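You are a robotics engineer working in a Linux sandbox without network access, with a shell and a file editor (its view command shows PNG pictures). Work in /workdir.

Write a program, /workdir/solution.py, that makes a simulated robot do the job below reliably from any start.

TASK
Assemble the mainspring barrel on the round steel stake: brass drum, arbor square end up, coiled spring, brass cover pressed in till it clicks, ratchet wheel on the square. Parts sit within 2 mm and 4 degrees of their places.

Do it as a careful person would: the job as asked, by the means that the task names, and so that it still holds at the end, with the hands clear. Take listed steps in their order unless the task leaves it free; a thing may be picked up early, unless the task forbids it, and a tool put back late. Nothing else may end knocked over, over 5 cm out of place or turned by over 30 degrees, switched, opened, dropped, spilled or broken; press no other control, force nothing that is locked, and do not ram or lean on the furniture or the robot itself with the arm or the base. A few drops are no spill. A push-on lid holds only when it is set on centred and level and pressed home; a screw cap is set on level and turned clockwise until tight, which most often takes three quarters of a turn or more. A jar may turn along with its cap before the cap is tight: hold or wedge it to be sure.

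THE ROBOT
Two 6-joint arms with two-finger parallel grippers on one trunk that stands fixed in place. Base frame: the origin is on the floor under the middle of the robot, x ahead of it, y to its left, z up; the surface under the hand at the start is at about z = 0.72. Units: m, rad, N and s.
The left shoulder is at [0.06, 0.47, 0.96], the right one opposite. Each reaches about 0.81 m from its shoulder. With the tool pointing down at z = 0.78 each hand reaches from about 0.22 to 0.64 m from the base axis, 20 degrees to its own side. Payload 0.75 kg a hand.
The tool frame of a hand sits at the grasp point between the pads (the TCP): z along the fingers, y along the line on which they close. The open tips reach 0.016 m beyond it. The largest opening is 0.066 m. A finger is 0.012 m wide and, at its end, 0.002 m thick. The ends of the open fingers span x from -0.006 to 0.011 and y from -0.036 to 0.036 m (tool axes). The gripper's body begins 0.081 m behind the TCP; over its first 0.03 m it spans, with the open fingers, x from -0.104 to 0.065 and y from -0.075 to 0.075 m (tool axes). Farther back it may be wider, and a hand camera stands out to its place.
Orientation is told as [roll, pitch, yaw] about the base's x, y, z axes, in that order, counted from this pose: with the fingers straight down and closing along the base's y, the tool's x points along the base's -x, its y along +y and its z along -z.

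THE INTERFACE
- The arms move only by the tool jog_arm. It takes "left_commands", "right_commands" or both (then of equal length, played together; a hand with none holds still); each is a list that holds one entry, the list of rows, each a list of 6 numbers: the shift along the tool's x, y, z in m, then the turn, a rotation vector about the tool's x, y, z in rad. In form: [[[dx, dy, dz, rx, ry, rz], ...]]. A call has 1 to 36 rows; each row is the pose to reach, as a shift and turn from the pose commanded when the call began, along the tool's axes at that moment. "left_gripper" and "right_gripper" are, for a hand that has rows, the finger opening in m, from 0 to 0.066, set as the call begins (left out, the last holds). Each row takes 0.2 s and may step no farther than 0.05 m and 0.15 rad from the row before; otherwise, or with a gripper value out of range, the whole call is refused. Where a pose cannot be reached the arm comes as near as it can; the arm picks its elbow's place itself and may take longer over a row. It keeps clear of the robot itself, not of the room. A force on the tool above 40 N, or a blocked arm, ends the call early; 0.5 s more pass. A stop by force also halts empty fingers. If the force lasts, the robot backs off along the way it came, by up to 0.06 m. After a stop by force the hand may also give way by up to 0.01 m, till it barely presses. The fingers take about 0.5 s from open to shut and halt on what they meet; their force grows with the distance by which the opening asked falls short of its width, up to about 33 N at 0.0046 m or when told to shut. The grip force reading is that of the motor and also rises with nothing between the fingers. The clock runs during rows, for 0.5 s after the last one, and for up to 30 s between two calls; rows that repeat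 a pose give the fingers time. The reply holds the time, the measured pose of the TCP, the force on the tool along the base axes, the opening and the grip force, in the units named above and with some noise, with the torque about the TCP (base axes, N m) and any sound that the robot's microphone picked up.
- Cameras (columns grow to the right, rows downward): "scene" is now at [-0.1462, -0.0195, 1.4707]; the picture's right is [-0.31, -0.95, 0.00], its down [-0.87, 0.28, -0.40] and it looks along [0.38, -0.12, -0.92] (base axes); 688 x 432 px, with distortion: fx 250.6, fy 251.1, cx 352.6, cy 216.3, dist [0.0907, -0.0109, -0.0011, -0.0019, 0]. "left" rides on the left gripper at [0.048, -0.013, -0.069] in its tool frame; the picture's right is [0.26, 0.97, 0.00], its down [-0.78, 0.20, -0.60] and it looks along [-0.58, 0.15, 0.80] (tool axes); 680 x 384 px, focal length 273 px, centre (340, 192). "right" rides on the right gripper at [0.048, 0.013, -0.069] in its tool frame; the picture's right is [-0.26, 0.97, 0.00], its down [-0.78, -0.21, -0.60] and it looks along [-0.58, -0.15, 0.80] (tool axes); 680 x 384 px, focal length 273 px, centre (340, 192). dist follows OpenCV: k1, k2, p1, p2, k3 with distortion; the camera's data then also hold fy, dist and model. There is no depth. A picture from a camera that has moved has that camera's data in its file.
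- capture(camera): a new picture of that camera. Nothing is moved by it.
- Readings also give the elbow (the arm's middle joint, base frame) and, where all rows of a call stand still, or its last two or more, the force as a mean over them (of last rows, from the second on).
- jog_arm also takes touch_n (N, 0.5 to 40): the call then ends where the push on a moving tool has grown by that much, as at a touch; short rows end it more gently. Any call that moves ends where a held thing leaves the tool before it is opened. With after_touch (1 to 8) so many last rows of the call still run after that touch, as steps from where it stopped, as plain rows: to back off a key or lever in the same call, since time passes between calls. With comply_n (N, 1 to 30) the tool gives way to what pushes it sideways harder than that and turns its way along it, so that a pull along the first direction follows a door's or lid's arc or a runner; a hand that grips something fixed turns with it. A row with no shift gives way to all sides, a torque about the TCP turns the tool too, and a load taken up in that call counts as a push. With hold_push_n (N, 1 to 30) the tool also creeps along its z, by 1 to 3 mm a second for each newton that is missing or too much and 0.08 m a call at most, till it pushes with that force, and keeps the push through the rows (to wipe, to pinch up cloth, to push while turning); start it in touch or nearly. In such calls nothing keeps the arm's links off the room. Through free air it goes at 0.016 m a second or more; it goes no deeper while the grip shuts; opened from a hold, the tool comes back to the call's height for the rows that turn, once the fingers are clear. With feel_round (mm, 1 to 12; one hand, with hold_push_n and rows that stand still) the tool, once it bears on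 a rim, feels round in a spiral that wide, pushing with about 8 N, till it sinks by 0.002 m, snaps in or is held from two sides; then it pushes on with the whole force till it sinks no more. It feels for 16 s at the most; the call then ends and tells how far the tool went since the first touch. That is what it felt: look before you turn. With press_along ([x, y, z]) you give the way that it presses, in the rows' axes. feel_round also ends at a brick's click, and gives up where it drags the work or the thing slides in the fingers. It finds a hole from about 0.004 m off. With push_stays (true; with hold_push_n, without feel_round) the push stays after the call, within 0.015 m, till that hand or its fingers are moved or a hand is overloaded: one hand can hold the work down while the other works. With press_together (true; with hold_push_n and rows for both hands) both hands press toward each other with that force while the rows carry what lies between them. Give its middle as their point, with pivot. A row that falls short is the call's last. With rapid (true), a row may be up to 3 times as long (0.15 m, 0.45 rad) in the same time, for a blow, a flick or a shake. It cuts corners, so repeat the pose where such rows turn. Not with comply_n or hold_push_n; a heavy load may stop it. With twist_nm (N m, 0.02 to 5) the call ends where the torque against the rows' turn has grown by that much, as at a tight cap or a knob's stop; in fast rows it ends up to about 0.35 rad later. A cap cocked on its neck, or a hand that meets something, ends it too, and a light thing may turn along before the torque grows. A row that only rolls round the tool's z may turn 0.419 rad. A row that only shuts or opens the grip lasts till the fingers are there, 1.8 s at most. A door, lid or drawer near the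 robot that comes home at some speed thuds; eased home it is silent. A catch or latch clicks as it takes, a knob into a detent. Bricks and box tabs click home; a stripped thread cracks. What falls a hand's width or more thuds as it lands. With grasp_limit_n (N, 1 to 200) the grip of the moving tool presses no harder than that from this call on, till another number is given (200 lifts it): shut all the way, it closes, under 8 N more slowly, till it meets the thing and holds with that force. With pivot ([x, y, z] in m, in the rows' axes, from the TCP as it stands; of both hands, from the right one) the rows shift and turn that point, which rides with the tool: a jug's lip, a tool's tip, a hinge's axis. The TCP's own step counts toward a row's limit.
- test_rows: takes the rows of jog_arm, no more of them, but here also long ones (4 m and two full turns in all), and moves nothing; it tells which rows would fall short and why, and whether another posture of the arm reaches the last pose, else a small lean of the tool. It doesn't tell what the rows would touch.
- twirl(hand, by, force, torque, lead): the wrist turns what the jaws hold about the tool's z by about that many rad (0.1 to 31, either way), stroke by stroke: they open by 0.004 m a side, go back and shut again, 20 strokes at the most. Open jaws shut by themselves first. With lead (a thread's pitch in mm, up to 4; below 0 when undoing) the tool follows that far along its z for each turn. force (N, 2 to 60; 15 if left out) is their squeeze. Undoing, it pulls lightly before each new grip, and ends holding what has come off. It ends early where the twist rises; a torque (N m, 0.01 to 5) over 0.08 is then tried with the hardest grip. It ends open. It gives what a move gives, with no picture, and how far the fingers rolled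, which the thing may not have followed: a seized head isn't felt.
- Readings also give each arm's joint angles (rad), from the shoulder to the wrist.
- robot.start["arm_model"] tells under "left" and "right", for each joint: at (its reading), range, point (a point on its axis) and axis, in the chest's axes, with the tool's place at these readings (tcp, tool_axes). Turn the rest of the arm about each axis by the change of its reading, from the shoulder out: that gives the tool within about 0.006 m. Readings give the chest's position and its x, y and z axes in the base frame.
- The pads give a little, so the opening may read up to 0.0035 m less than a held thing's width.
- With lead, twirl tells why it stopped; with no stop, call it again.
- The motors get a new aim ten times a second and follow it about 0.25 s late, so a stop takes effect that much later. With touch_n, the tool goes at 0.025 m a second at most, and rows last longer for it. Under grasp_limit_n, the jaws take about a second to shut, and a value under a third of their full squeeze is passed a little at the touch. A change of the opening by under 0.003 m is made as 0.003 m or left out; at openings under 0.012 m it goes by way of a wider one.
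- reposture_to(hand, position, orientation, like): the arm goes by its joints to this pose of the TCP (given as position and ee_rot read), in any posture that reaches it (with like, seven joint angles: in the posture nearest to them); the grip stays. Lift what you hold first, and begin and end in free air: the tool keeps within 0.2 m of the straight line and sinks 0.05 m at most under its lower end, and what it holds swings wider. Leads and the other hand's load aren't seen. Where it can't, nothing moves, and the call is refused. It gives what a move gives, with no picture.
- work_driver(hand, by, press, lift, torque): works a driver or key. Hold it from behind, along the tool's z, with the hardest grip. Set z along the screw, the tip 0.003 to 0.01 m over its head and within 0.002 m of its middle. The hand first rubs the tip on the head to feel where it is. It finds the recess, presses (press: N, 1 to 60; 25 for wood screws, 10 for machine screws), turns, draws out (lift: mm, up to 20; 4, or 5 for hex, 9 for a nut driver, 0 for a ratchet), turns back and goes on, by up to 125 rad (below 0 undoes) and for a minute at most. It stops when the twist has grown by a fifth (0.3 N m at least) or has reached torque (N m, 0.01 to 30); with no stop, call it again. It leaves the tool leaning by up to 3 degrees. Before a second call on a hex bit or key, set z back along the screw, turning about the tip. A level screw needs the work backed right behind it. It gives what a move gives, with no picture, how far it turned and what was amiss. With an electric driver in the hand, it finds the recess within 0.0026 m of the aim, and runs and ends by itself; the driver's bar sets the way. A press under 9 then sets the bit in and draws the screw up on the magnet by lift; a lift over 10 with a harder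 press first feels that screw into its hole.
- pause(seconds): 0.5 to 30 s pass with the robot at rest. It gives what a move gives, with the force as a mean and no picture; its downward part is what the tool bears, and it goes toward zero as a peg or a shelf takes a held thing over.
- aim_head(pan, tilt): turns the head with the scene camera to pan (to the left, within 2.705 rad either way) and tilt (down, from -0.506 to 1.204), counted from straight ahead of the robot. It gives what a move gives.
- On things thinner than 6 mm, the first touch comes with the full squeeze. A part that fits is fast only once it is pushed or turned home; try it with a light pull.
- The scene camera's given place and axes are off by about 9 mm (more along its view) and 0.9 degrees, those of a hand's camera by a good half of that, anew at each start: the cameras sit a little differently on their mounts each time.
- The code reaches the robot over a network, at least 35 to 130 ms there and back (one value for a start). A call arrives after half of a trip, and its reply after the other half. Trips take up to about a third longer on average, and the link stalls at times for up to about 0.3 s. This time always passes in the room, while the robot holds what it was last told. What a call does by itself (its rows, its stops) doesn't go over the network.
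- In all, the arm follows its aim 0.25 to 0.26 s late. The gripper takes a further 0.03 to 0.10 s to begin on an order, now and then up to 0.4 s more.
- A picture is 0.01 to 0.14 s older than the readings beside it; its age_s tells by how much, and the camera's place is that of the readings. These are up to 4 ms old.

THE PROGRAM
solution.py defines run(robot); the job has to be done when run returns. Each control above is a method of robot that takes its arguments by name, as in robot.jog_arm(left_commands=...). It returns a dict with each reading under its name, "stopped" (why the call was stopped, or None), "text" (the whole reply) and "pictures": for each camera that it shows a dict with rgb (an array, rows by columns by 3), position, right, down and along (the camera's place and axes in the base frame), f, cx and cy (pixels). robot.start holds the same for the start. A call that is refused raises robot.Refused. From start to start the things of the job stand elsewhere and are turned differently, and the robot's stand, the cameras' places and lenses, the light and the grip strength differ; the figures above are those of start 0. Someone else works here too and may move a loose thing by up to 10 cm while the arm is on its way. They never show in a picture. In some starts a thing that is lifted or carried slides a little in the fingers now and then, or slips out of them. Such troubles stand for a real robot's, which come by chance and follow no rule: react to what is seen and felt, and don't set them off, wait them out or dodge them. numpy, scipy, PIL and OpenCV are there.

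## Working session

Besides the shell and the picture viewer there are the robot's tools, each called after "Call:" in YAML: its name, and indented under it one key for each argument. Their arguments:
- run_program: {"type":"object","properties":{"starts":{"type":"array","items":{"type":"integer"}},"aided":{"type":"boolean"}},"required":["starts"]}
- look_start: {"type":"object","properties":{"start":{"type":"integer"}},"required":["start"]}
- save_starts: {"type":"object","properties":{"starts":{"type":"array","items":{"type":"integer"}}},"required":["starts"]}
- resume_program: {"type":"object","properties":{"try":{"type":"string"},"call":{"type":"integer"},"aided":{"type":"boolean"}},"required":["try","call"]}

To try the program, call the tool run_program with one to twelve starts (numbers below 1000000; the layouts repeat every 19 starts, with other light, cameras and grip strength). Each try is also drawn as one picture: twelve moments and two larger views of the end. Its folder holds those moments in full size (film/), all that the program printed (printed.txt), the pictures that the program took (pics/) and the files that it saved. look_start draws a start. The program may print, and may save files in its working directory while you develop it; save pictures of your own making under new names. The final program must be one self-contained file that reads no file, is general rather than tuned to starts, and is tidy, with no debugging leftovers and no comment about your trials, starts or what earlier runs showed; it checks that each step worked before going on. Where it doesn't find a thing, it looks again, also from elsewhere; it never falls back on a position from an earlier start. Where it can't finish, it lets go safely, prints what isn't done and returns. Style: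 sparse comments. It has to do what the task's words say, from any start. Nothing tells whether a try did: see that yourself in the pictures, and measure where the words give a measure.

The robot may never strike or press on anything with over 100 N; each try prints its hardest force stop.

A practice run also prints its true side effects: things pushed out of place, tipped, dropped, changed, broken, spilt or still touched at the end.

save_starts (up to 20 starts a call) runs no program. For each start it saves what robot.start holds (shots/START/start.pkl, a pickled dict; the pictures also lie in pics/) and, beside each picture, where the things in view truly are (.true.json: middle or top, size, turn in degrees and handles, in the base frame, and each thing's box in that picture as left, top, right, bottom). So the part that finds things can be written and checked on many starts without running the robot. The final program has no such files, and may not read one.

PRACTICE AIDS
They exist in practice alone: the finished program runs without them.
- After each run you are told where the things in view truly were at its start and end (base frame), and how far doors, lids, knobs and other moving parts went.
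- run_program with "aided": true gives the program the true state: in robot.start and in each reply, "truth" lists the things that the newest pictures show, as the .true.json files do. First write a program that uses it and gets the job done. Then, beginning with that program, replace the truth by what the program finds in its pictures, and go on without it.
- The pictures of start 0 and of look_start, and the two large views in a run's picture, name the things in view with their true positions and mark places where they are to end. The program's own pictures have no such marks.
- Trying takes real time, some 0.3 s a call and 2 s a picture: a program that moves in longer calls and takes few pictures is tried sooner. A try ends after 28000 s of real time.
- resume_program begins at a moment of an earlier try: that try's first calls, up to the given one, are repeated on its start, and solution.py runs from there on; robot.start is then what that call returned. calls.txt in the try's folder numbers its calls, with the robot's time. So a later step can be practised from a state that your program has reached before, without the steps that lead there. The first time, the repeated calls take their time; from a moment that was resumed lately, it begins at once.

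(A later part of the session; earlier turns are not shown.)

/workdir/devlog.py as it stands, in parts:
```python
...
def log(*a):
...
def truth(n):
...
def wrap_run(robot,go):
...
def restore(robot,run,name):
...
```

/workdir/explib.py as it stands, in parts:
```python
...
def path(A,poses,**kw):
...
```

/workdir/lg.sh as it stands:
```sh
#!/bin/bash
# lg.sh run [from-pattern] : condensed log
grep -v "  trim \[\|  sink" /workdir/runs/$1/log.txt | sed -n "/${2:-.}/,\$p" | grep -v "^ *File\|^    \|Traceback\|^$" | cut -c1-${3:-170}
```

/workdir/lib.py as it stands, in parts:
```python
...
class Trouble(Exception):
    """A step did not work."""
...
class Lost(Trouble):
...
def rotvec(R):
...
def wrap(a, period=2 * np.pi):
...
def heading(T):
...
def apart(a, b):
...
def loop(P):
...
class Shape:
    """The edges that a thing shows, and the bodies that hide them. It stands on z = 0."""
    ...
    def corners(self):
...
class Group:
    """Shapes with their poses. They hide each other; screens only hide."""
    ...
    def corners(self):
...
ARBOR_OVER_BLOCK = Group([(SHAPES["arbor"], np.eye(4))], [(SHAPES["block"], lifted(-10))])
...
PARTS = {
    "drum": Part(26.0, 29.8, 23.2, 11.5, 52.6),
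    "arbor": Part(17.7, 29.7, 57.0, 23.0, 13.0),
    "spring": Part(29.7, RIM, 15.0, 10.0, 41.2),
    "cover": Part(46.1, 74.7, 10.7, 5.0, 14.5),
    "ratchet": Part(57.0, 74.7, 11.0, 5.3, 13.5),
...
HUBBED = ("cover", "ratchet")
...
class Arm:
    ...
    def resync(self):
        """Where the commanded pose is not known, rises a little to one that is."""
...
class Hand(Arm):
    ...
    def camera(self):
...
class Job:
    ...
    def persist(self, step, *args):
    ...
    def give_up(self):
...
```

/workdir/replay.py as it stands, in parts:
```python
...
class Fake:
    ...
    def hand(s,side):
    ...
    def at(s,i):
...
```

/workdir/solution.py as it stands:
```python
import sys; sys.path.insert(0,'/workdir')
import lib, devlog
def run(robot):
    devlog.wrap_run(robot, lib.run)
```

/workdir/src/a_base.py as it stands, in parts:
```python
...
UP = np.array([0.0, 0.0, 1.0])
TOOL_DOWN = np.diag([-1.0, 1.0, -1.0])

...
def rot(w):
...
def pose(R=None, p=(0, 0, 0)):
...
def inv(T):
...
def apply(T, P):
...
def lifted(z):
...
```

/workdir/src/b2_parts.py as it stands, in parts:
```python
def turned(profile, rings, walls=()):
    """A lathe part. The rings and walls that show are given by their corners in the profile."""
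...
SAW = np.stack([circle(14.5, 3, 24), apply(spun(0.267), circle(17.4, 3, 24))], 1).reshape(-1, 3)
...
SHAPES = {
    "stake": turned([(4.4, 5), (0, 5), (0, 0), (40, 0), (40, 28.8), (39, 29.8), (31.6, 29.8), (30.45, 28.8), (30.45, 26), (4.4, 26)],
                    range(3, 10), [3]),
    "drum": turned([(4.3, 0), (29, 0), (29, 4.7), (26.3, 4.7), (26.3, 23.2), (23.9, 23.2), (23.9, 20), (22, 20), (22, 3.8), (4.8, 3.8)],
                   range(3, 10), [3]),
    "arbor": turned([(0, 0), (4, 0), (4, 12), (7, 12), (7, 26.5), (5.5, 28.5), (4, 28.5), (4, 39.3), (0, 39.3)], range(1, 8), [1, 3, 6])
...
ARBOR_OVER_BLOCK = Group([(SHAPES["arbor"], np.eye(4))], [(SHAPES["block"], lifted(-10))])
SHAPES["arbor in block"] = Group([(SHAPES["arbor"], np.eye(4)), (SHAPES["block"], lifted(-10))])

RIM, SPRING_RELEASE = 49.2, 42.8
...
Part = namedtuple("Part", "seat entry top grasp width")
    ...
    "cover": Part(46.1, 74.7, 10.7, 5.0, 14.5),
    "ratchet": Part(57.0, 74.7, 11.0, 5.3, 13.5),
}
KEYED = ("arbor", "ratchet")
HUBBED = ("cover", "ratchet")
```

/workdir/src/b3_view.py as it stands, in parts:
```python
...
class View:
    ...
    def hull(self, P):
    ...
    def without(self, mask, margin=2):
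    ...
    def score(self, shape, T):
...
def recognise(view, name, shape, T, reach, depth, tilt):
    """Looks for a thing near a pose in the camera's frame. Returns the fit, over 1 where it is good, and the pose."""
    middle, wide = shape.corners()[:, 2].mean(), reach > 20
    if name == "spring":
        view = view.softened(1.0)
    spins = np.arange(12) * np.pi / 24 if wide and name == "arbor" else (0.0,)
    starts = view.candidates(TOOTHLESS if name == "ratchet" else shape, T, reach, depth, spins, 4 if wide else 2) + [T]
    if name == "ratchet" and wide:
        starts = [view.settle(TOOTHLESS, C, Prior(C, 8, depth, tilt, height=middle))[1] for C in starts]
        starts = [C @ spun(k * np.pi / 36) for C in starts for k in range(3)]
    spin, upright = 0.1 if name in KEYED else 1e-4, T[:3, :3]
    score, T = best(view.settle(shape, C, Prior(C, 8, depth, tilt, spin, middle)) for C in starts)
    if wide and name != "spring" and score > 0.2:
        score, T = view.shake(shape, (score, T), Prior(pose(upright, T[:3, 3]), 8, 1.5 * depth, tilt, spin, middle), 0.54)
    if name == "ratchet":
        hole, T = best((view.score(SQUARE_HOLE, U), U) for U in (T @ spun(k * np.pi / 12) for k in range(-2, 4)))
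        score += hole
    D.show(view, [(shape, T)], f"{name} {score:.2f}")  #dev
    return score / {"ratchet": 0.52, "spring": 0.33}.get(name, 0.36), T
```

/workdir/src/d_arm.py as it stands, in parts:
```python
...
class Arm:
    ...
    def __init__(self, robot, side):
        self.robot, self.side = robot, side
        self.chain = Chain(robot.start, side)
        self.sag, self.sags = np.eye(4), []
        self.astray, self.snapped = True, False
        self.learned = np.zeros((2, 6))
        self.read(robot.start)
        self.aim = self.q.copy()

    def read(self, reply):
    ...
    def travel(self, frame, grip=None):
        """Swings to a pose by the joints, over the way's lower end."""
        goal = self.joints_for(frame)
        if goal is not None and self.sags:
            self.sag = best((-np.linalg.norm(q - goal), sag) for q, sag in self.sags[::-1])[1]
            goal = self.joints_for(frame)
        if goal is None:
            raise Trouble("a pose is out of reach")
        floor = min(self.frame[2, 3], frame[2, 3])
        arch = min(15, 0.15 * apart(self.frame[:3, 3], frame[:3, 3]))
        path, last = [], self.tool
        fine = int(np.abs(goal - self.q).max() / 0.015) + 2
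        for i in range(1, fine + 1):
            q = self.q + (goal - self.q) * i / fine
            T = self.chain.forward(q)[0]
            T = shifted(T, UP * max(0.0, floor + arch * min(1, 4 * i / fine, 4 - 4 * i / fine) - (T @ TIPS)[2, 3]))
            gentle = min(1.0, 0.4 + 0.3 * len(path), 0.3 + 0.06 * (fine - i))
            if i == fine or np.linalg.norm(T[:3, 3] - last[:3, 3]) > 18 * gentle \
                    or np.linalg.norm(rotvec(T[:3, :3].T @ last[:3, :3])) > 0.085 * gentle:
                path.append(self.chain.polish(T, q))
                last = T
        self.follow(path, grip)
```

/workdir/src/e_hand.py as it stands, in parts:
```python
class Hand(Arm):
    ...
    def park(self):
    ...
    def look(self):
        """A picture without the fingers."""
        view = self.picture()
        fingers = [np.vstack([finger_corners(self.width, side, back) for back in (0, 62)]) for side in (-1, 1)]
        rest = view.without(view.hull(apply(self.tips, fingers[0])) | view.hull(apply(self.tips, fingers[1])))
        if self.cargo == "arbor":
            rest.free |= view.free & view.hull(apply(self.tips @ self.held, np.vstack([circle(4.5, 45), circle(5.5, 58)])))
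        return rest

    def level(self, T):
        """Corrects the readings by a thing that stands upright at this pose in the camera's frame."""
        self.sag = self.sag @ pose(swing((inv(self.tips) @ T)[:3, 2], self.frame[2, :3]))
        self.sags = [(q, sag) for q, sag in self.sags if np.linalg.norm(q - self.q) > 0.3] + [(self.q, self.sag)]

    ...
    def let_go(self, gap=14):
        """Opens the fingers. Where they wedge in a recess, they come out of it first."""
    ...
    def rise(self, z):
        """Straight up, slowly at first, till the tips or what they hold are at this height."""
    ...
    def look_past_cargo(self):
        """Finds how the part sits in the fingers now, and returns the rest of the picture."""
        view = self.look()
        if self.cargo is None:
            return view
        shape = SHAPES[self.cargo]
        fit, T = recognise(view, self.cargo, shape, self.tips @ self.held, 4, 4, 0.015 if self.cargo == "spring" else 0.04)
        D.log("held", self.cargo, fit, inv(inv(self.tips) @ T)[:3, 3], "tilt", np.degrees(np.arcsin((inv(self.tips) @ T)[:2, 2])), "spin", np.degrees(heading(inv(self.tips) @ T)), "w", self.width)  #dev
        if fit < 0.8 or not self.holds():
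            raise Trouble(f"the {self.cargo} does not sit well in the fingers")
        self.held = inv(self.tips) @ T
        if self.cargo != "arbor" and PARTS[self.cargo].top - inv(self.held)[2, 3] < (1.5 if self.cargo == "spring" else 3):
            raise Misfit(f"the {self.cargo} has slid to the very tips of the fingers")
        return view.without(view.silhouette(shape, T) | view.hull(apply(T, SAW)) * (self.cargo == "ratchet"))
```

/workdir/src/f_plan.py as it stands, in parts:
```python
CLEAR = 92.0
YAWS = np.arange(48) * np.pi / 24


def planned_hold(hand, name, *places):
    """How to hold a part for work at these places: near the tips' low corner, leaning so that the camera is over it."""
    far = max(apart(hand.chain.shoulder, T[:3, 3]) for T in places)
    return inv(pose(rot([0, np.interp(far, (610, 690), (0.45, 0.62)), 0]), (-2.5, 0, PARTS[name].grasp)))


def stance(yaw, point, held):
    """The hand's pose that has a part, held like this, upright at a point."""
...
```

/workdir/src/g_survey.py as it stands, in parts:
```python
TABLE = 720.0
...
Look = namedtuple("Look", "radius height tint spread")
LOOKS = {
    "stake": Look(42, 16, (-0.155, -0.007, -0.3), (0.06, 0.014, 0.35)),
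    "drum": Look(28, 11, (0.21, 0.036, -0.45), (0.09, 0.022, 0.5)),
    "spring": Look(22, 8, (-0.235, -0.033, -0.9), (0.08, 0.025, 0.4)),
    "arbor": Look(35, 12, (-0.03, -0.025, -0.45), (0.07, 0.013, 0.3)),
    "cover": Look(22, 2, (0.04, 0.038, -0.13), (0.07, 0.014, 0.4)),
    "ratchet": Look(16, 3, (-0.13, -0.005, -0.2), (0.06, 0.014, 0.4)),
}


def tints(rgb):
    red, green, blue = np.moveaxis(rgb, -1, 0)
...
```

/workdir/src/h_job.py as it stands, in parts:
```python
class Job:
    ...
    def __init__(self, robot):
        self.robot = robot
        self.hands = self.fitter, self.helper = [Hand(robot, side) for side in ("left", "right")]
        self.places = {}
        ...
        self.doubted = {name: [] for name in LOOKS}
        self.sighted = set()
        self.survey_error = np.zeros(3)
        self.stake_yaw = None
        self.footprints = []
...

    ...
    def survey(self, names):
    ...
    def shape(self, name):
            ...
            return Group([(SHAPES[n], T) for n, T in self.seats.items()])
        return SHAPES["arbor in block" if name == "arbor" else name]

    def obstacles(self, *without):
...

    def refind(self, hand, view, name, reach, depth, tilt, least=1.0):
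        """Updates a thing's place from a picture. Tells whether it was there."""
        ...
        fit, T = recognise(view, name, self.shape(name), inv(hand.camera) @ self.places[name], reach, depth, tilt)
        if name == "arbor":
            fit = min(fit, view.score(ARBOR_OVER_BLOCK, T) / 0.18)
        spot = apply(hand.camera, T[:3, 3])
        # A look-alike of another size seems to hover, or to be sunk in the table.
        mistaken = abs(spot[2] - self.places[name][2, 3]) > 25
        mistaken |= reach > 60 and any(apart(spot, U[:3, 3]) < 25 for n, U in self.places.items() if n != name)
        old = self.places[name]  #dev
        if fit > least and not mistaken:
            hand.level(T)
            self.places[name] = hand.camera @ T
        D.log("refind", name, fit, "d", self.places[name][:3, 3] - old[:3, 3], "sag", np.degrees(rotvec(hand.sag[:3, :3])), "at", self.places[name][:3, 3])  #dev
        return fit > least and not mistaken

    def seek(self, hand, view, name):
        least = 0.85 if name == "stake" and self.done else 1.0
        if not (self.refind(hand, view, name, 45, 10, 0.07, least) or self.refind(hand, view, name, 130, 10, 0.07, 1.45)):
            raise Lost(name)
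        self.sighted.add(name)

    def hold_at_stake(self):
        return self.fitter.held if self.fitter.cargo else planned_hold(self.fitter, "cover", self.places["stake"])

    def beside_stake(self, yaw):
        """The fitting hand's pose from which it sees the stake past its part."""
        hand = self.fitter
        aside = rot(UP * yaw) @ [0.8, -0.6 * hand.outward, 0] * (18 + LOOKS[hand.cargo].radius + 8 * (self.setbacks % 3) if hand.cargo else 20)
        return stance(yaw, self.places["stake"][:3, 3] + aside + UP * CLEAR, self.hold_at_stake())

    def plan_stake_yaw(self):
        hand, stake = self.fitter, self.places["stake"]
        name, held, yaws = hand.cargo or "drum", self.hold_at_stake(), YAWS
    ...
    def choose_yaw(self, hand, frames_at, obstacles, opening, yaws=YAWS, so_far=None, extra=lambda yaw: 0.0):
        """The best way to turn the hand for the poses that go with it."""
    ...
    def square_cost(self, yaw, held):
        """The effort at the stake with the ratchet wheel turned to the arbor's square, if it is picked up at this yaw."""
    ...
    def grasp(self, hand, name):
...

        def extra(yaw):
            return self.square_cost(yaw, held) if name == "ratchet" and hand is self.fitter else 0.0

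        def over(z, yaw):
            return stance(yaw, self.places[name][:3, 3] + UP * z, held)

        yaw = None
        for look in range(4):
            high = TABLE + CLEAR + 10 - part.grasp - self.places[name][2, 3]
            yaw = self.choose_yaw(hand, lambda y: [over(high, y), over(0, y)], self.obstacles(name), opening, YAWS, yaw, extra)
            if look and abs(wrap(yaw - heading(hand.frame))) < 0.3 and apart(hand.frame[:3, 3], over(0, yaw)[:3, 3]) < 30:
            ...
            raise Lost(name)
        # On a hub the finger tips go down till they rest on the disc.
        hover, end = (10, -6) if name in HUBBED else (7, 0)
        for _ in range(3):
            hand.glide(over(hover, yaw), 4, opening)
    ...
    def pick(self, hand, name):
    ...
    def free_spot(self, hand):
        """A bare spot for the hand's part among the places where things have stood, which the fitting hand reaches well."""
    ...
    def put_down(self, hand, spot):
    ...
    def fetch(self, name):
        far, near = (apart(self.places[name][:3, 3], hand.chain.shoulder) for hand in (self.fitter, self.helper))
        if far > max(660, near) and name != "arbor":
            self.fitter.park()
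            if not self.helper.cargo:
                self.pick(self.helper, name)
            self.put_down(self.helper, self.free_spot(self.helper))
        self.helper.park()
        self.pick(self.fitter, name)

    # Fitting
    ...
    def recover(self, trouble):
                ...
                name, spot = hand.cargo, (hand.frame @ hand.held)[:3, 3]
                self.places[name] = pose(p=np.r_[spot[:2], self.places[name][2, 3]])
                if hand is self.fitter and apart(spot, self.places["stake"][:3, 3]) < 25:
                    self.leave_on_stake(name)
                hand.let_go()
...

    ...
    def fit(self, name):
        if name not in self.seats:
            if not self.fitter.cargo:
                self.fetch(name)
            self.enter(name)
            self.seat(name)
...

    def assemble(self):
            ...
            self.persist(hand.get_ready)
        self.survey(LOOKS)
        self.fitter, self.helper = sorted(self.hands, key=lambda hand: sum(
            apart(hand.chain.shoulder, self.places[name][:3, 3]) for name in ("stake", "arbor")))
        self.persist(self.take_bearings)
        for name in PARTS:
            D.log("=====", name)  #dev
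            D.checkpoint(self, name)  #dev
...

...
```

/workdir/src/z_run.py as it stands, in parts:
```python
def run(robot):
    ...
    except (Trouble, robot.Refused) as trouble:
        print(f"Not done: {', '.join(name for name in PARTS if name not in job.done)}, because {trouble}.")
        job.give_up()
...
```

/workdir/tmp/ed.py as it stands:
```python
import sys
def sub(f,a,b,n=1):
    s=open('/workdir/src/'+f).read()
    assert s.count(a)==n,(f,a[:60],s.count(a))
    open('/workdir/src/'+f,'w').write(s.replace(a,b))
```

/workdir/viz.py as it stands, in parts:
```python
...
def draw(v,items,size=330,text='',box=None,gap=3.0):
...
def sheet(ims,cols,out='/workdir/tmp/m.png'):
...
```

```bash
cd /workdir && cp -r src tmp/src_027 && cat > tmp/e1.py <<'E'
import sys; sys.path.insert(0,'tmp')
from ed import sub
sub('b2_parts.py','''SHAPES["arbor in block"] = Group([(SHAPES["arbor"], np.eye(4)), (SHAPES["block"], lifted(-10))])
''','''# The pose of a part that has fallen over, on its place.
TOPPLED = {"cover": pose(TOOL_DOWN, UP * 10.7), "ratchet": pose(TOOL_DOWN, UP * 11), "arbor": pose(rot([0, -np.pi / 2, 0]), (28.5, 0, 7))}
SHAPES.update({
    "arbor in block": Group([(SHAPES["arbor"], np.eye(4)), (SHAPES["block"], lifted(-10))]),
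    "cover hub": Shape([(7.9, 10.7)]),
    "ratchet hub": Shape([(7.5, 11)]),
    "toppled cover": turned([(4.05, 8.1), (23.3, 8.1), (23.3, 10.7), (4.05, 10.7)], range(1, 4)),
    "toppled ratchet": Shape(lines=loop(apply(TOPPLED["ratchet"], SAW * [1, 1, 0]))),
    "toppled arbor": Group([(turned([(0, 0), (4, 0), (4, 12), (7, 12), (7, 26.5), (5.5, 28.5), (4, 28.5), (4, 39.3), (3, 39.3), (3, 57), (0, 57)],
                                    (1, 3, 4, 7, 9), (1, 3, 6, 8)), TOPPLED["arbor"])]),
})
''')
sub('b2_parts.py','''    "ratchet": Part(57.0, 74.7, 11.0, 5.3, 13.5),
}
KEYED = ("arbor", "ratchet")
''','''    "ratchet": Part(57.0, 74.7, 11.0, 5.3, 13.5),
    "toppled cover": Part(None, None, 10.7, 2.5, 46.0),
    "toppled ratchet": Part(None, None, 11.0, 2.5, 31.5),
    "toppled arbor": Part(None, None, 14.0, 2.5, 6.7),
}
ORDER = ("drum", "arbor", "spring", "cover", "ratchet")
KEYED = ("arbor", "ratchet", "toppled arbor", "toppled ratchet")
''')
sub('b3_view.py','''    spins = np.arange(12) * np.pi / 24 if wide and name == "arbor" else (0.0,)
''','''    spins = {"arbor": YAWS[:12], "toppled arbor": YAWS, "toppled ratchet": YAWS[:3] / 1.5}.get(name, YAWS[:1]) if wide else YAWS[:1]
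''')
sub('f_plan.py','''YAWS = np.arange(48) * np.pi / 24
''','')
sub('a_base.py','''TOOL_DOWN =''','''YAWS = np.arange(48) * np.pi / 24
TOOL_DOWN =''')
E
python3 tmp/e1.py && python3 build.py && cat > tmp/t4.py <<'E'
import sys,time; sys.path.insert(0,'/workdir')
from replay import *
ims=[]
for run,name,calls in (('027_start79','cover',(215,236,239,242,244,260,273,278,287,300)),('027_start90','ratchet',(255,258,260,265,283,286,288,299,307,310))):
  F=Fake(run)
  for c in calls:
    h,v=F.at(c); p=np.array(F.truth[D.NAMES[name]]['centre'])*1000; p[2]=720
    t=time.time(); n='toppled '+name
    fit,T=recognise(v,n,SHAPES[n],inv(h.camera)@pose(p=p),45,10,0.04)
    print(c,round(fit,2),(apply(h.camera,T[:3,3])-p).round(1),np.degrees((h.camera@T)[:2,2]).round(1),round(T[2,3]),round(time.time()-t,1))
    ims.append(draw(v,[(SHAPES[n],T)],190,f'{c} {fit:.2f}'))
sheet(ims,5)
E
python3 tmp/t4.py
```

```text
215 2.25 [ 3.1  1.9 -1.5] [-3.5 -0.7] 194 0.2
236 2.39 [ 3.2  2.5 -0.4] [1.5 0.7] 189 0.2
239 2.4 [ 4.   1.4 -1.2] [0.1 1.5] 189 0.2
242 2.07 [ 2.7  0.1 -0.2] [1.2 2.5] 121 0.3
244 2.16 [1.8 0.2 0.7] [ 0.6 -0.5] 110 0.3
260 2.41 [4.8 0.4 0.3] [2.  1.4] 190 0.2
273 2.39 [ 4.9 -0.6 -1.7] [0.2 1.9] 191 0.2
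278 2.3 [ 3.4  2.8 -1.9] [1.9 1.4] 192 0.2
287 2.27 [ 3.4  1.2 -0.8] [-4.3 -0.4] 132 0.2
300 2.26 [ 1.8  1.1 -0.5] [-1.6 -0.7] 111 0.3
255 1.07 [-4.9  4.   3.8] [ 0.1 -0.1] 193 1.1
258 1.64 [-3.9  4.9  1.5] [0.6 0.3] 111 0.9
260 1.7 [-3.4  5.3  1.8] [-0.6 -0.5] 107 0.8
265 1.65 [-3.2  4.9  2.2] [-3.1 -0.3] 107 0.8
283 1.15 [-3.5  5.2  3.7] [0.2 0.2] 185 1.1
286 1.5 [-3.5  6.1  1.1] [0.9 0.1] 113 0.8
288 0.64 [-1.4  8.4  7.8] [1.2 1.5] 100 1.6
299 0.29 [ 3.4 10.3 11. ] [0.8 0.3] 101 0.8
307 1.07 [3.9 2.3 2.6] [ 0. -0.] 188 1.1
310 1.65 [0.9 0.8 0.6] [-1.6 -0.5] 106 0.8
```

View /workdir/tmp/m.png

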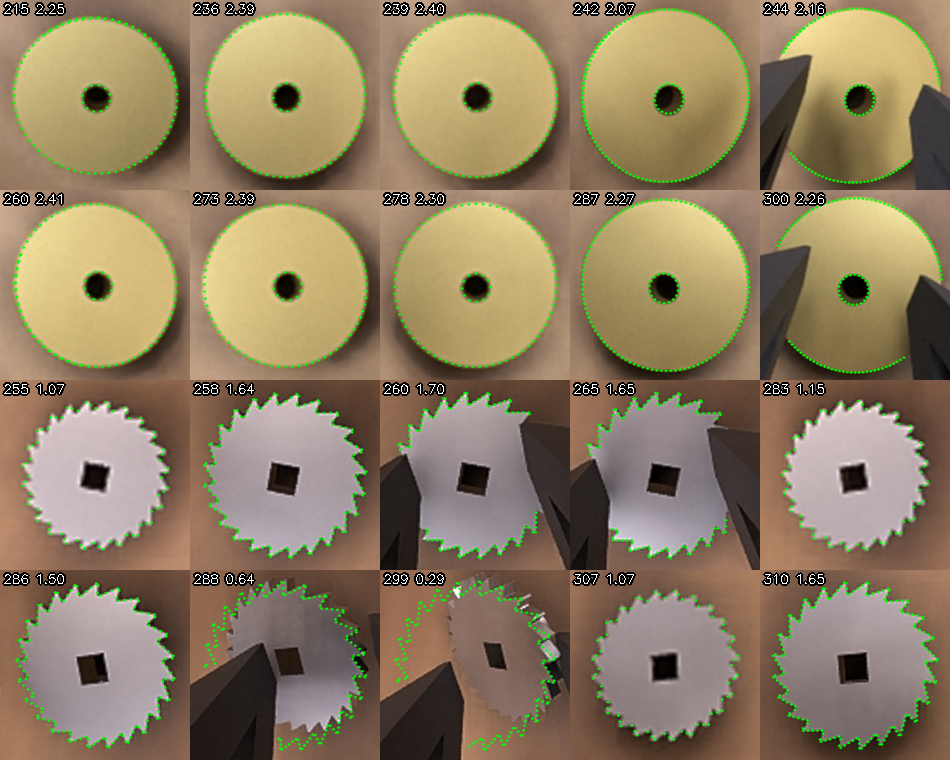

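```bash
cd /workdir && cat > tmp/e2.py <<'E'
import sys; sys.path.insert(0,'tmp')
from ed import sub
sub('b3_view.py','''    return score / {"ratchet": 0.52, "spring": 0.33}.get(name, 0.36), T''','''    return score / {"ratchet": 0.52, "spring": 0.33, "toppled cover": 0.48, "toppled ratchet": 0.2}.get(name, 0.36), T''')
sub('f_plan.py','''    return inv(pose(rot([0, np.interp(far, (610, 690), (0.45, 0.62)), 0]), (-2.5, 0, PARTS[name].grasp)))
''','''    lean = 0.62 if name in ("toppled cover", "toppled ratchet") else np.interp(far, (610, 690), (0.45, 0.62))
    return inv(pose(rot([0, lean, 0]), (23.5 if name == "toppled arbor" else -2.5, 0, PARTS[name].grasp)))
''')
sub('g_survey.py','''    "ratchet": Look(16, 3, (-0.13, -0.005, -0.2), (0.06, 0.014, 0.4)),
}
''','''    "ratchet": Look(16, 3, (-0.13, -0.005, -0.2), (0.06, 0.014, 0.4)),
}
LOOKS.update({"toppled " + name: LOOKS[name]._replace(height=10) for name in HUBBED})
LOOKS["toppled arbor"] = LOOKS["ratchet"]._replace(radius=8, height=10)
''')
sub('e_hand.py','''        if self.cargo == "arbor":
            rest.free''','''        if self.cargo == "arbor" and self.width > 5.7:
            rest.free''')
sub('e_hand.py','''        view = self.look()
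        if self.cargo is None:
            return view
''','''        if self.cargo == "arbor":
            # The opening tells to which of its steps the fingers have slid.
            step = 49 if self.width < 5.7 else 30 if self.width < 10 else 0
            self.held = self.held @ lifted(-(step - inv(self.held)[2, 3]) * (inv(self.held)[2, 3] < step - 5))
        view = self.look()
        if self.cargo is None:
            return view
''')
sub('d_arm.py','''        self.sag, self.sags = np.eye(4), []
''','''        self.sag = np.eye(4)
''')
sub('d_arm.py','''        self.aim = self.q.copy()
''','''        self.aim, self.sags = self.q.copy(), [(self.q, self.sag)]
''')
sub('d_arm.py','''        if goal is not None and self.sags:''','''        if goal is not None:''')
sub('h_job.py','''        self.sighted = set()
''','''        self.sighted, self.handled = set(), set()
''')
sub('h_job.py','''        return SHAPES["arbor in block" if name == "arbor" else name]
''','''        return SHAPES["arbor in block" if name == "arbor" and name not in self.handled else name]
''')
a=open('src/h_job.py').read()
i=a.index('    def refind('); j=a.index('    def hold_at_stake')
a=a[:i]+'''    def refind(self, hand, view, name, reach, depth, tilt, least=1.0, guise=None):
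        """Updates a thing's place from a picture, where it may show in another guise. Tells whether it was there."""
        guise, place = guise or name, self.places[name]
        if guise == "spring" or guise.startswith("toppled"):
            tilt = 0.002
        fit, T = recognise(view, guise, self.shape(guise), inv(hand.camera) @ place, reach, depth, tilt)
        if guise == "arbor":
            fit = min(fit, view.score(ARBOR_OVER_BLOCK, T) / 0.18)
        if guise in HUBBED and reach > 20:
            fit = min(fit, view.score(SHAPES[guise + " hub"], T) / 0.08)
        spot = apply(hand.camera, T[:3, 3])
        # A look-alike of another size seems to hover, or to be sunk in the table.
        mistaken = abs(spot[2] - place[2, 3]) > 25
        mistaken |= reach > 60 and any(apart(spot, U[:3, 3]) < 25 for n, U in self.places.items() if n not in (name, "block"))
        if fit > least and not mistaken:
            hand.level(T)
            del self.places[name]
            self.places[guise] = hand.camera @ T
        D.log("refind", guise, fit, mistaken, "d", (hand.camera @ T - place)[:3, 3], "sag", np.degrees(rotvec(hand.sag[:3, :3])), "at", (hand.camera @ T)[:3, 3])  #dev
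        return fit > least and not mistaken

    def seek(self, hand, view, name):
        """Looks for a thing far and wide. One that has been in the fingers may lie either way up."""
        guises, stake, spot = [name.split()[-1]], self.places["stake"], self.places[name][:3, 3]
        if guises[0] in self.handled and spot[2] < TABLE + 15:
            guises += ["toppled " + guises[0]] * (guises[0] in TOPPLED)
            if apart(spot, stake[:3, 3]) < 200:
                view = view.without(view.hull(apply(inv(hand.camera) @ stake, self.shape("stake").corners())))
        for reach, least in ((45, 0.85 if name == "stake" and self.done else 1.0), (130, 1.45)):
            for guise in guises:
                if self.refind(hand, view, name, reach, 10, 0.07, least, guise):
                    self.sighted.add(guise)
                    if guise != name:
                        raise Trouble(f"the {guises[0]} lies another way up")
                    return
        raise Lost(name)

'''+a[j:]
open('src/h_job.py','w').write(a)
sub('h_job.py','''        def extra(yaw):
            return self.square_cost(yaw, held) if name == "ratchet" and hand is self.fitter else 0.0
''','''        def extra(yaw):
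            if name == "toppled arbor":
                return 100 * wrap(yaw - heading(self.places[name])) ** 2
            cost = sum(5 * np.cos(yaw - heading(other.frame)) ** 2 for other in self.hands if other.cargo)
            return cost + (self.square_cost(yaw, held) if name == "ratchet" and hand is self.fitter else 0)
''')
sub('h_job.py','''            high = TABLE + CLEAR + 10 - part.grasp - self.places[name][2, 3]
''','''            high = max(65, TABLE + CLEAR + 10 - part.grasp - self.places[name][2, 3])
''')
sub('h_job.py','''        # On a hub the finger tips go down till they rest on the disc.
        hover, end = (10, -6) if name in HUBBED else (7, 0)
''','''        # For a low hold the finger tips go down till they rest on the part's disc, or on the table.
        hover, end = (10, -6) if part.grasp < 6 else (7, 0)
''')
sub('h_job.py','''        if name == "arbor":
            self.places["block"] = self.places[name] @ lifted(-10)
        hand.rise(TABLE + CLEAR)
        hand.look_past_cargo()
''','''        if name == "arbor":
            self.places.setdefault("block", self.places[name] @ lifted(-10))
        self.handled.add(name)
        hand.rise(TABLE + CLEAR)
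        hand.look_past_cargo()

    def turn_up(self, name):
        """One hand takes a part that has fallen over, and holds it upright for the other."""
        toppled = "toppled " + name
        self.places.pop(name, None)
        giver, taker = sorted(self.hands, key=lambda hand: (not hand.cargo, apart(hand.chain.shoulder, self.places[toppled][:3, 3])))
        taker.park()
        if not giver.cargo:
            self.grasp(giver, toppled)
        giver.rise(TABLE + CLEAR)
        held, spot = giver.held @ TOPPLED[name], np.array([350, -40 * giver.outward, TABLE + 320])
        giver.travel(stance(self.choose_yaw(giver, lambda yaw: [stance(yaw, spot, held)] * 2, np.empty((0, 3)), 0), spot, held))
        self.places[name] = pose(p=spot)
        sags = taker.sags
        try:
            self.grasp(taker, name)
        finally:
            taker.sags = sags
        giver.let_go()
        del self.places[toppled]
        taker.rise(spot[2] + 40)
        taker.park()
        giver.park()
        taker.look_past_cargo()
''')
sub('h_job.py','''        far, near = (apart(self.places[name][:3, 3], hand.chain.shoulder) for hand in (self.fitter, self.helper))
        if far > max(660, near) and name != "arbor":
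            self.fitter.park()
            if not self.helper.cargo:
                self.pick(self.helper, name)
            self.put_down(self.helper, self.free_spot(self.helper))
        self.helper.park()
        self.pick(self.fitter, name)
''','''        if "toppled " + name in self.places:
            self.turn_up(name)
        elif not self.helper.cargo and name != "arbor":
            far, near = (apart(self.places[name][:3, 3], hand.chain.shoulder) for hand in (self.fitter, self.helper))
            if far > max(660, near):
                self.fitter.park()
                self.pick(self.helper, name)
        if self.helper.cargo:
            self.put_down(self.helper, self.free_spot(self.helper))
        self.helper.park()
        if not self.fitter.cargo:
            self.pick(self.fitter, name)
''')
sub('h_job.py','''                self.places[name] = pose(p=np.r_[spot[:2], self.places[name][2, 3]])
                if hand is self.fitter and apart(spot, self.places["stake"][:3, 3]) < 25:
''','''                self.places[name] = pose(p=np.r_[spot[:2], TABLE])
                if hand is self.fitter and name in ORDER and apart(spot, self.places["stake"][:3, 3]) < 25:
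''')
sub('h_job.py','''            if not self.fitter.cargo:
                self.fetch(name)
            self.enter''','''            if self.fitter.cargo != name:
                self.fetch(name)
            self.enter''')
sub('h_job.py','''        self.survey(LOOKS)
''','''        self.survey(("stake", "drum", "spring", "arbor", "cover", "ratchet"))
''')
sub('h_job.py','''        for name in PARTS:
''','''        for name in ORDER:
''')
sub('z_run.py','for name in PARTS if','for name in ORDER if')
E
python3 tmp/e2.py && python3 build.py && python3 -c "import lib" && sed -n 205,214p runs/027_start79/calls.txt; ls runs/027_start79/*.pkl runs/027_start90/*.pkl runs/027_start96/*.pkl; cat dev.py
```

```text
205 303.0 s jog_arm
206 305.0 s jog_arm
207 307.4 s jog_arm
208 307.5 s capture
209 307.8 s test_rows
210 310.5 s jog_arm
211 312.1 s jog_arm
212 312.9 s reposture_to
213 313.1 s test_rows
214 315.9 s jog_arm
runs/027_start79/ck_arbor_63.pkl
runs/027_start79/ck_cover_146.pkl
runs/027_start79/ck_drum_21.pkl
runs/027_start79/ck_spring_107.pkl
runs/027_start79/rec.pkl
runs/027_start90/ck_arbor_62.pkl
runs/027_start90/ck_cover_147.pkl
runs/027_start90/ck_drum_21.pkl
runs/027_start90/ck_ratchet_226.pkl
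runs/027_start90/ck_spring_109.pkl
runs/027_start90/rec.pkl
runs/027_start96/ck_arbor_78.pkl
runs/027_start96/ck_drum_23.pkl
runs/027_start96/rec.pkl
import pickle, numpy as np
class Rec:
    """records every call"""
    def __init__(s,robot):
        s._r=robot; s.start=robot.start; s.Refused=robot.Refused; s.log=[]; s.truth={}; s.tag=None; s._note(robot.start)
    def _note(s,r):
        for t in r.get('truth',[]): s.truth[t['name']]=t
    def __getattr__(s,n):
        f=getattr(s._r,n)
        def g(**kw):
            r=f(**kw); s._note(r); s.log.append((n,kw,r,s.tag)); return r
        return g
    def save(s,extra=None):
        pickle.dump(dict(start=s.start,log=s.log,extra=extra),open('rec.pkl','wb'))
NAMES=dict(drum='toothed barrel drum',arbor='barrel arbor',spring='coiled mainspring',cover='barrel cover',ratchet='ratchet wheel',stake='round steel stake',block='arbor block')
```

```bash
cd /workdir && cat > tmp/sol_res.py <<'E'
import sys; sys.path.insert(0,'/workdir')
import numpy as np, lib, devlog
from lib import *
def go(robot):
    cfg={}; exec(open('/workdir/tmp/res_cfg.py').read(),cfg)
    job=devlog.restore(robot,cfg['RUN'],cfg['PART'])
    job.handled=set(job.done)
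    for h in job.hands:
        h.aim,h.astray=h.q,True
        if not h.sags: h.sags=[(h.q,h.sag)]
    cfg['prep'](job)
    for h in job.hands: h.resync()
    try:
        for name in ORDER[ORDER.index(cfg['PART']):ORDER.index(cfg.get('LAST',cfg['PART']))+1]:
            devlog.log('=====',name); job.persist(job.fit,name); job.done.append(name)
        job.fitter.park(); print('done')
    except Trouble as t:
        print('gave up',t); job.give_up()
def run(robot): devlog.wrap_run(robot,go)
E
cat > tmp/res_cfg.py <<'E'
from lib import *
RUN,PART='027_start79','cover'
def prep(job):
    job.handled.add('cover'); job.places['cover']=pose(p=(387,80,720))
E
cp tmp/sol_res.py solution.py; python3 -c "import solution"
```

```text
(no output)
```

Call:
resume_program:
  try: "027_start79"
  call: 211
  aided: true

```text
start 79: the program ran to its end; ended at 541 s after 169 calls; force stops 0; side effects: none; picture: runs/028_start79/film.png
truly, at the start (base frame, m): toothed barrel drum middle [0.292, 0.165, 0.731], turned 74.0 degrees; barrel arbor middle [0.341, 0.284, 0.758], turned -65.0 degrees; coiled mainspring middle [0.337, -0.02, 0.727], turned 67.0 degrees; ratchet wheel middle [0.455, -0.07, 0.726], turned 89.0 degrees; barrel cover middle [0.461, -0.194, 0.725], turned 161.0 degrees; arbor block middle [0.341, 0.284, 0.731], turned -65.0 degrees; round steel stake middle [0.42, 0.1, 0.735], turned -90.0 degrees; solder reel middle [0.545, 0.205, 0.732], turned 90.0 degrees; socket switch middle [0.578, 0.084, 0.751], turned to -12.0 degrees (shut -12.0, open 12.0); steel parts tray middle [0.56, 0.325, 0.729], turned 92.0 degrees
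truly, at the end (base frame, m): toothed barrel drum middle [0.42, 0.099, 0.757], turned 59.0 degrees; barrel arbor middle [0.42, 0.1, 0.766], turned -79.0 degrees; ratchet wheel middle [0.455, -0.07, 0.726], turned 89.0 degrees; barrel cover middle [0.42, 0.099, 0.772], turned -2.0 degrees; tub lid middle [0.538, -0.625, 0.756], turned 90.0 degrees; black screw tub middle [0.538, -0.625, 0.739], turned 90.0 degrees; arbor block middle [0.34, 0.284, 0.731], turned -65.0 degrees; steel parts tray middle [0.56, 0.325, 0.729], turned 92.0 degrees; solder reel middle [0.545, 0.205, 0.732], turned 90.0 degrees
truly, parts that move: socket switch turns from -12 (shut) to 12 (open) degrees: -12 at the start, -12 to -12 on the way, -12 at the end; lighter button slides from 0 (shut) to 4 (open) mm: -0 at the start, -0 to -0 on the way, -0 at the end
trouble: the cover lies another way up
done
```

```bash
cd /workdir && ./lg.sh 028_start79 . 150 | head -60; cp runs/028_start79/film.png tmp/f.png; python3 -c "
import cv2; i=cv2.imread('tmp/f.png'); print(i.shape); cv2.imwrite('tmp/f.png',cv2.resize(i,None,fx=0.7,fy=0.7,interpolation=cv2.INTER_AREA))"
```

```text
  3 ===== cover
  4 yaw left 3.67 cost 23.86 [1.1 0.9 1.4 -0.6 1.0 -1.2]
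  6 refind cover 0.11 False d [-45.7 -4.5 9.2] sag [-0.6 -1.8 0.2] at [341.3 75.5 729.2]
  6 refind toppled cover 1.61 False d [-46.1 -4.7 -0.5] sag [-0.6 -1.8 0.2] at [340.9 75.3 719.5]
  6 TROUBLE Trouble('the cover lies another way up')
 11 yaw left 3.67 cost 0.74 [1.2 0.9 1.4 -0.8 1.1 -0.9]
 13 refind cover 0.09 False d [1.6 -0.1 9.0] sag [-0.6 -1.8 0.2] at [342.5 75.2 728.5]
 13 refind toppled cover 1.84 False d [1.6 -0.1 0.5] sag [-0.6 -1.8 0.2] at [342.5 75.1 719.9]
 14 yaw left 3.67 cost -0.29 [1.2 0.9 1.4 -0.8 1.1 -0.9]
 16 refind toppled cover 1.61 False d [0.7 -1.0 0.2] sag [-0.6 -1.8 0.2] at [343.2 74.2 720.1]
 18 refind toppled cover 1.78 False d [0.2 0.0 0.5] sag [-0.6 -1.7 0.2] at [343.4 74.2 720.6]
 24 grasp miss [-0.4 2.0 2.8]
 26 gripped 45.30 [3.6 -0.2 5.6] 32.00
 30 yaw left 3.27 cost 8.89 [1.3 1.1 1.0 -2.4 1.9 2.0]
 33 yaw right 4.84 cost 0.38 [0.8 0.3 1.2 0.3 1.3 2.2]
 35 refind cover 1.53 False d [3.1 12.1 -6.8] sag [-1.5 3.4 -0.7] at [353.1 -27.9 1033.2]
 36 yaw right 4.84 cost -0.41 [0.9 0.4 1.1 0.3 1.4 2.3]
 38 refind cover 1.51 False d [0.3 -4.1 -1.9] sag [-0.5 2.7 -0.3] at [353.4 -32.0 1031.4]
 40 refind cover 1.56 False d [-0.6 -1.0 -0.1] sag [-0.6 2.5 -0.3] at [352.9 -33.0 1031.2]
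 50 grasp miss [-0.1 -0.0 -3.4]
 52 refind cover 1.51 False d [-0.2 0.0 -2.8] sag [0.5 2.6 0.2] at [352.7 -33.0 1028.4]
 60 grasp miss [-0.1 0.4 -1.1]
 62 gripped 14.60 [-0.3 2.7 4.0] 32.60
 63 opened 0.10
 69 held cover 1.29 [-0.5 4.6 5.7] tilt [-22.7 -0.5] spin 83.01 w 13.90
 69 spot [320.0 -20.0 720.0]
 71 yaw right 0.00 cost 0.24 [0.9 1.1 0.9 0.3 1.4 0.8]
 85 opened -0.60
 97 yaw left 3.80 cost 1.41 [1.2 1.2 0.8 -0.5 1.4 -1.1]
 99 refind cover 1.91 False d [-3.9 -1.8 6.8] sag [-1.7 -3.2 -0.4] at [317.0 -20.2 721.7]
110 yaw left 2.49 cost 3.76 [1.2 0.8 1.6 -0.7 0.4 -2.1]
112 refind cover 1.99 False d [0.3 1.8 -2.2] sag [1.0 -2.1 1.0] at [317.3 -18.4 719.5]
123 yaw left 2.36 cost 3.87 [1.2 0.8 1.6 -0.6 0.4 -2.3]
125 refind cover 2.09 False d [3.0 -1.6 -0.2] sag [0.9 -0.8 1.0] at [320.3 -20.0 719.3]
127 refind cover 1.99 False d [0.1 -0.2 0.1] sag [0.8 -0.1 0.9] at [320.4 -20.1 719.4]
133 grasp miss [-2.5 0.7 -0.2]
135 gripped 13.90 [-3.6 -3.3 5.1] 32.60
138 held cover 1.81 [-2.9 -3.9 5.5] tilt [-26.6 1.1] spin -55.86 w 13.90
139 yaw left 4.32 cost 0.02 [1.0 1.0 1.0 -0.4 1.4 -0.9]
141 held cover 1.87 [-2.9 -3.8 5.5] tilt [-26.6 0.0] spin -55.51 w 13.90
141 refind stake 1.54 False d [0.0 -0.0 -0.2] sag [-0.8 -1.7 0.1] at [421.4 101.0 720.4]
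141   seat drum 2.29 [-0.5 -0.5 26.3] tilt [0.0 0.0] spin -14.80 (array([420., 100., 757.]), 0, 59.0)
141   seat arbor 1.79 [-0.6 -0.2 17.8] tilt [0.2 0.2] spin 15.59 (array([420., 100., 766.]), 0, -79.0)
141   seat spring 1.50 [0.0 0.0 29.7] tilt [0.0 0.0] spin -0.20 (array([419., 100., 757.]), 0, 106.0)
143 held cover 1.63 [-3.0 -3.7 5.4] tilt [-26.8 0.3] spin -55.64 w 13.90
143 refind stake 1.18 False d [-0.3 -0.7 1.1] sag [-0.8 -1.7 0.1] at [421.3 100.3 721.4]
152 down [-0.3 0.9 65.1] lag [-1.6 11.8 2.4 2.2 7.0 -3.8] [-4.3, 6.5, 1.1]
159 end [1.5 -0.9 47.8] lag [-3.1 -3.1 7.6 -4.8 6.7 -2.2] [-3.1, 5.8, 10.3]
160 press [1.4 -0.9 47.6] lag [-3.6 -8.8 6.6 -13.1 9.2 -1.6] [-3.0, 5.5, 14.6]
161 press [1.5 -0.9 47.5] lag [-5.1 -12.7 1.7 -19.3 14.5 -2.1] [0.1, 2.1, 18.0]
162 TOLD ['heard: snap']
162 press [1.3 -0.7 46.3] lag [-6.4 -18.7 4.5 -26.3 12.2 -2.7] [-4.6, 8.6, 22.0]
164 opened 0.60
168 refind stake 1.44 False d [1.2 -0.1 -0.1] sag [0.1 -1.5 0.6] at [422.5 100.2 721.3]
168   seat drum 2.15 [0.6 -0.3 24.5] tilt [0.0 0.0] spin -14.80 (array([420.,  99., 757.]), 0, 59.0)
168   seat arbor 1.80 [-0.5 -0.3 17.8] tilt [0.1 0.4] spin 12.17 (array([420., 100., 766.]), 0, -79.0)
168   seat cover 2.31 [0.1 -0.3 46.1] tilt [0.0 -0.0] spin -164.71 (array([420.,  99., 772.]), 0, -2.0)
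168   seat spring 0.00 [0.0 0.0 29.7] tilt [0.0 0.0] spin -0.20 (array([420., 100., 757.]), 0, 106.0)
169 real 199.65
(1000, 1280, 3)
```

View /workdir/tmp/f.png

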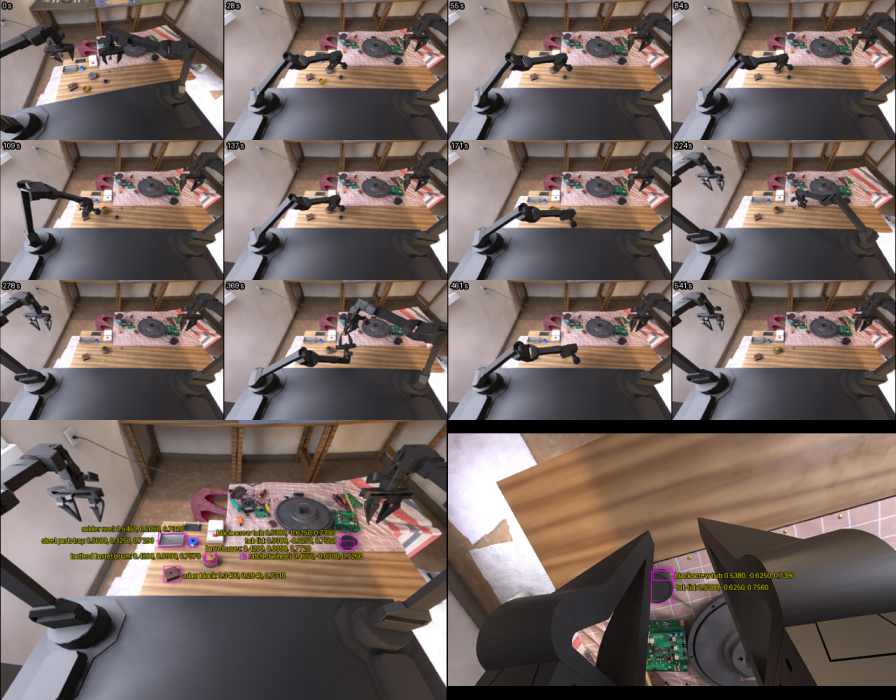

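```bash
cd /workdir && cat > tmp/res_cfg.py <<'E'
from lib import *
RUN,PART='027_start90','ratchet'
def prep(job):
    job.handled.add('ratchet'); job.places['ratchet']=pose(p=(479,-38,720))
E
python3 -c "import solution"
```

```text
(no output)
```

Call:
resume_program:
  try: "027_start90"
  call: 244
  aided: true

```text
start 90: the program ran to its end; ended at 582 s after 113 calls; force stops 0; side effects: none; picture: runs/029_start90/film.png
truly, at the start (base frame, m): toothed barrel drum middle [0.422, 0.16, 0.731], turned -137.0 degrees; barrel arbor middle [0.46, 0.276, 0.758], turned -86.0 degrees; coiled mainspring middle [0.525, 0.171, 0.727], turned 34.0 degrees; ratchet wheel middle [0.48, -0.036, 0.726], turned 87.0 degrees; barrel cover middle [0.421, -0.181, 0.725], turned -55.0 degrees; arbor block middle [0.46, 0.276, 0.731], turned -86.0 degrees; round steel stake middle [0.52, 0.05, 0.735], turned -90.0 degrees; solder reel middle [0.645, 0.155, 0.732], turned 90.0 degrees; steel parts tray middle [0.66, 0.275, 0.729], turned 92.0 degrees; socket switch middle [0.678, 0.034, 0.751], turned to -12.0 degrees (shut -12.0, open 12.0)
truly, at the end (base frame, m): toothed barrel drum middle [0.521, 0.049, 0.757], turned -170.0 degrees; barrel arbor middle [0.521, 0.049, 0.766], turned -135.0 degrees; ratchet wheel middle [0.522, 0.049, 0.783], turned -45.0 degrees; barrel cover middle [0.521, 0.049, 0.772], turned 53.0 degrees; arbor block middle [0.462, 0.275, 0.731], turned -86.0 degrees; tub lid middle [0.638, -0.675, 0.756], turned 90.0 degrees; black screw tub middle [0.638, -0.675, 0.739], turned 90.0 degrees
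truly, parts that move: socket switch turns from -12 (shut) to 12 (open) degrees: -12 at the start, -12 to -12 on the way, -12 at the end; lighter button slides from 0 (shut) to 4 (open) mm: -0 at the start, -0 to -0 on the way, -0 at the end
trouble: the ratchet lies another way up
trouble: the ratchet has slid to the very tips of the fingers
done
```

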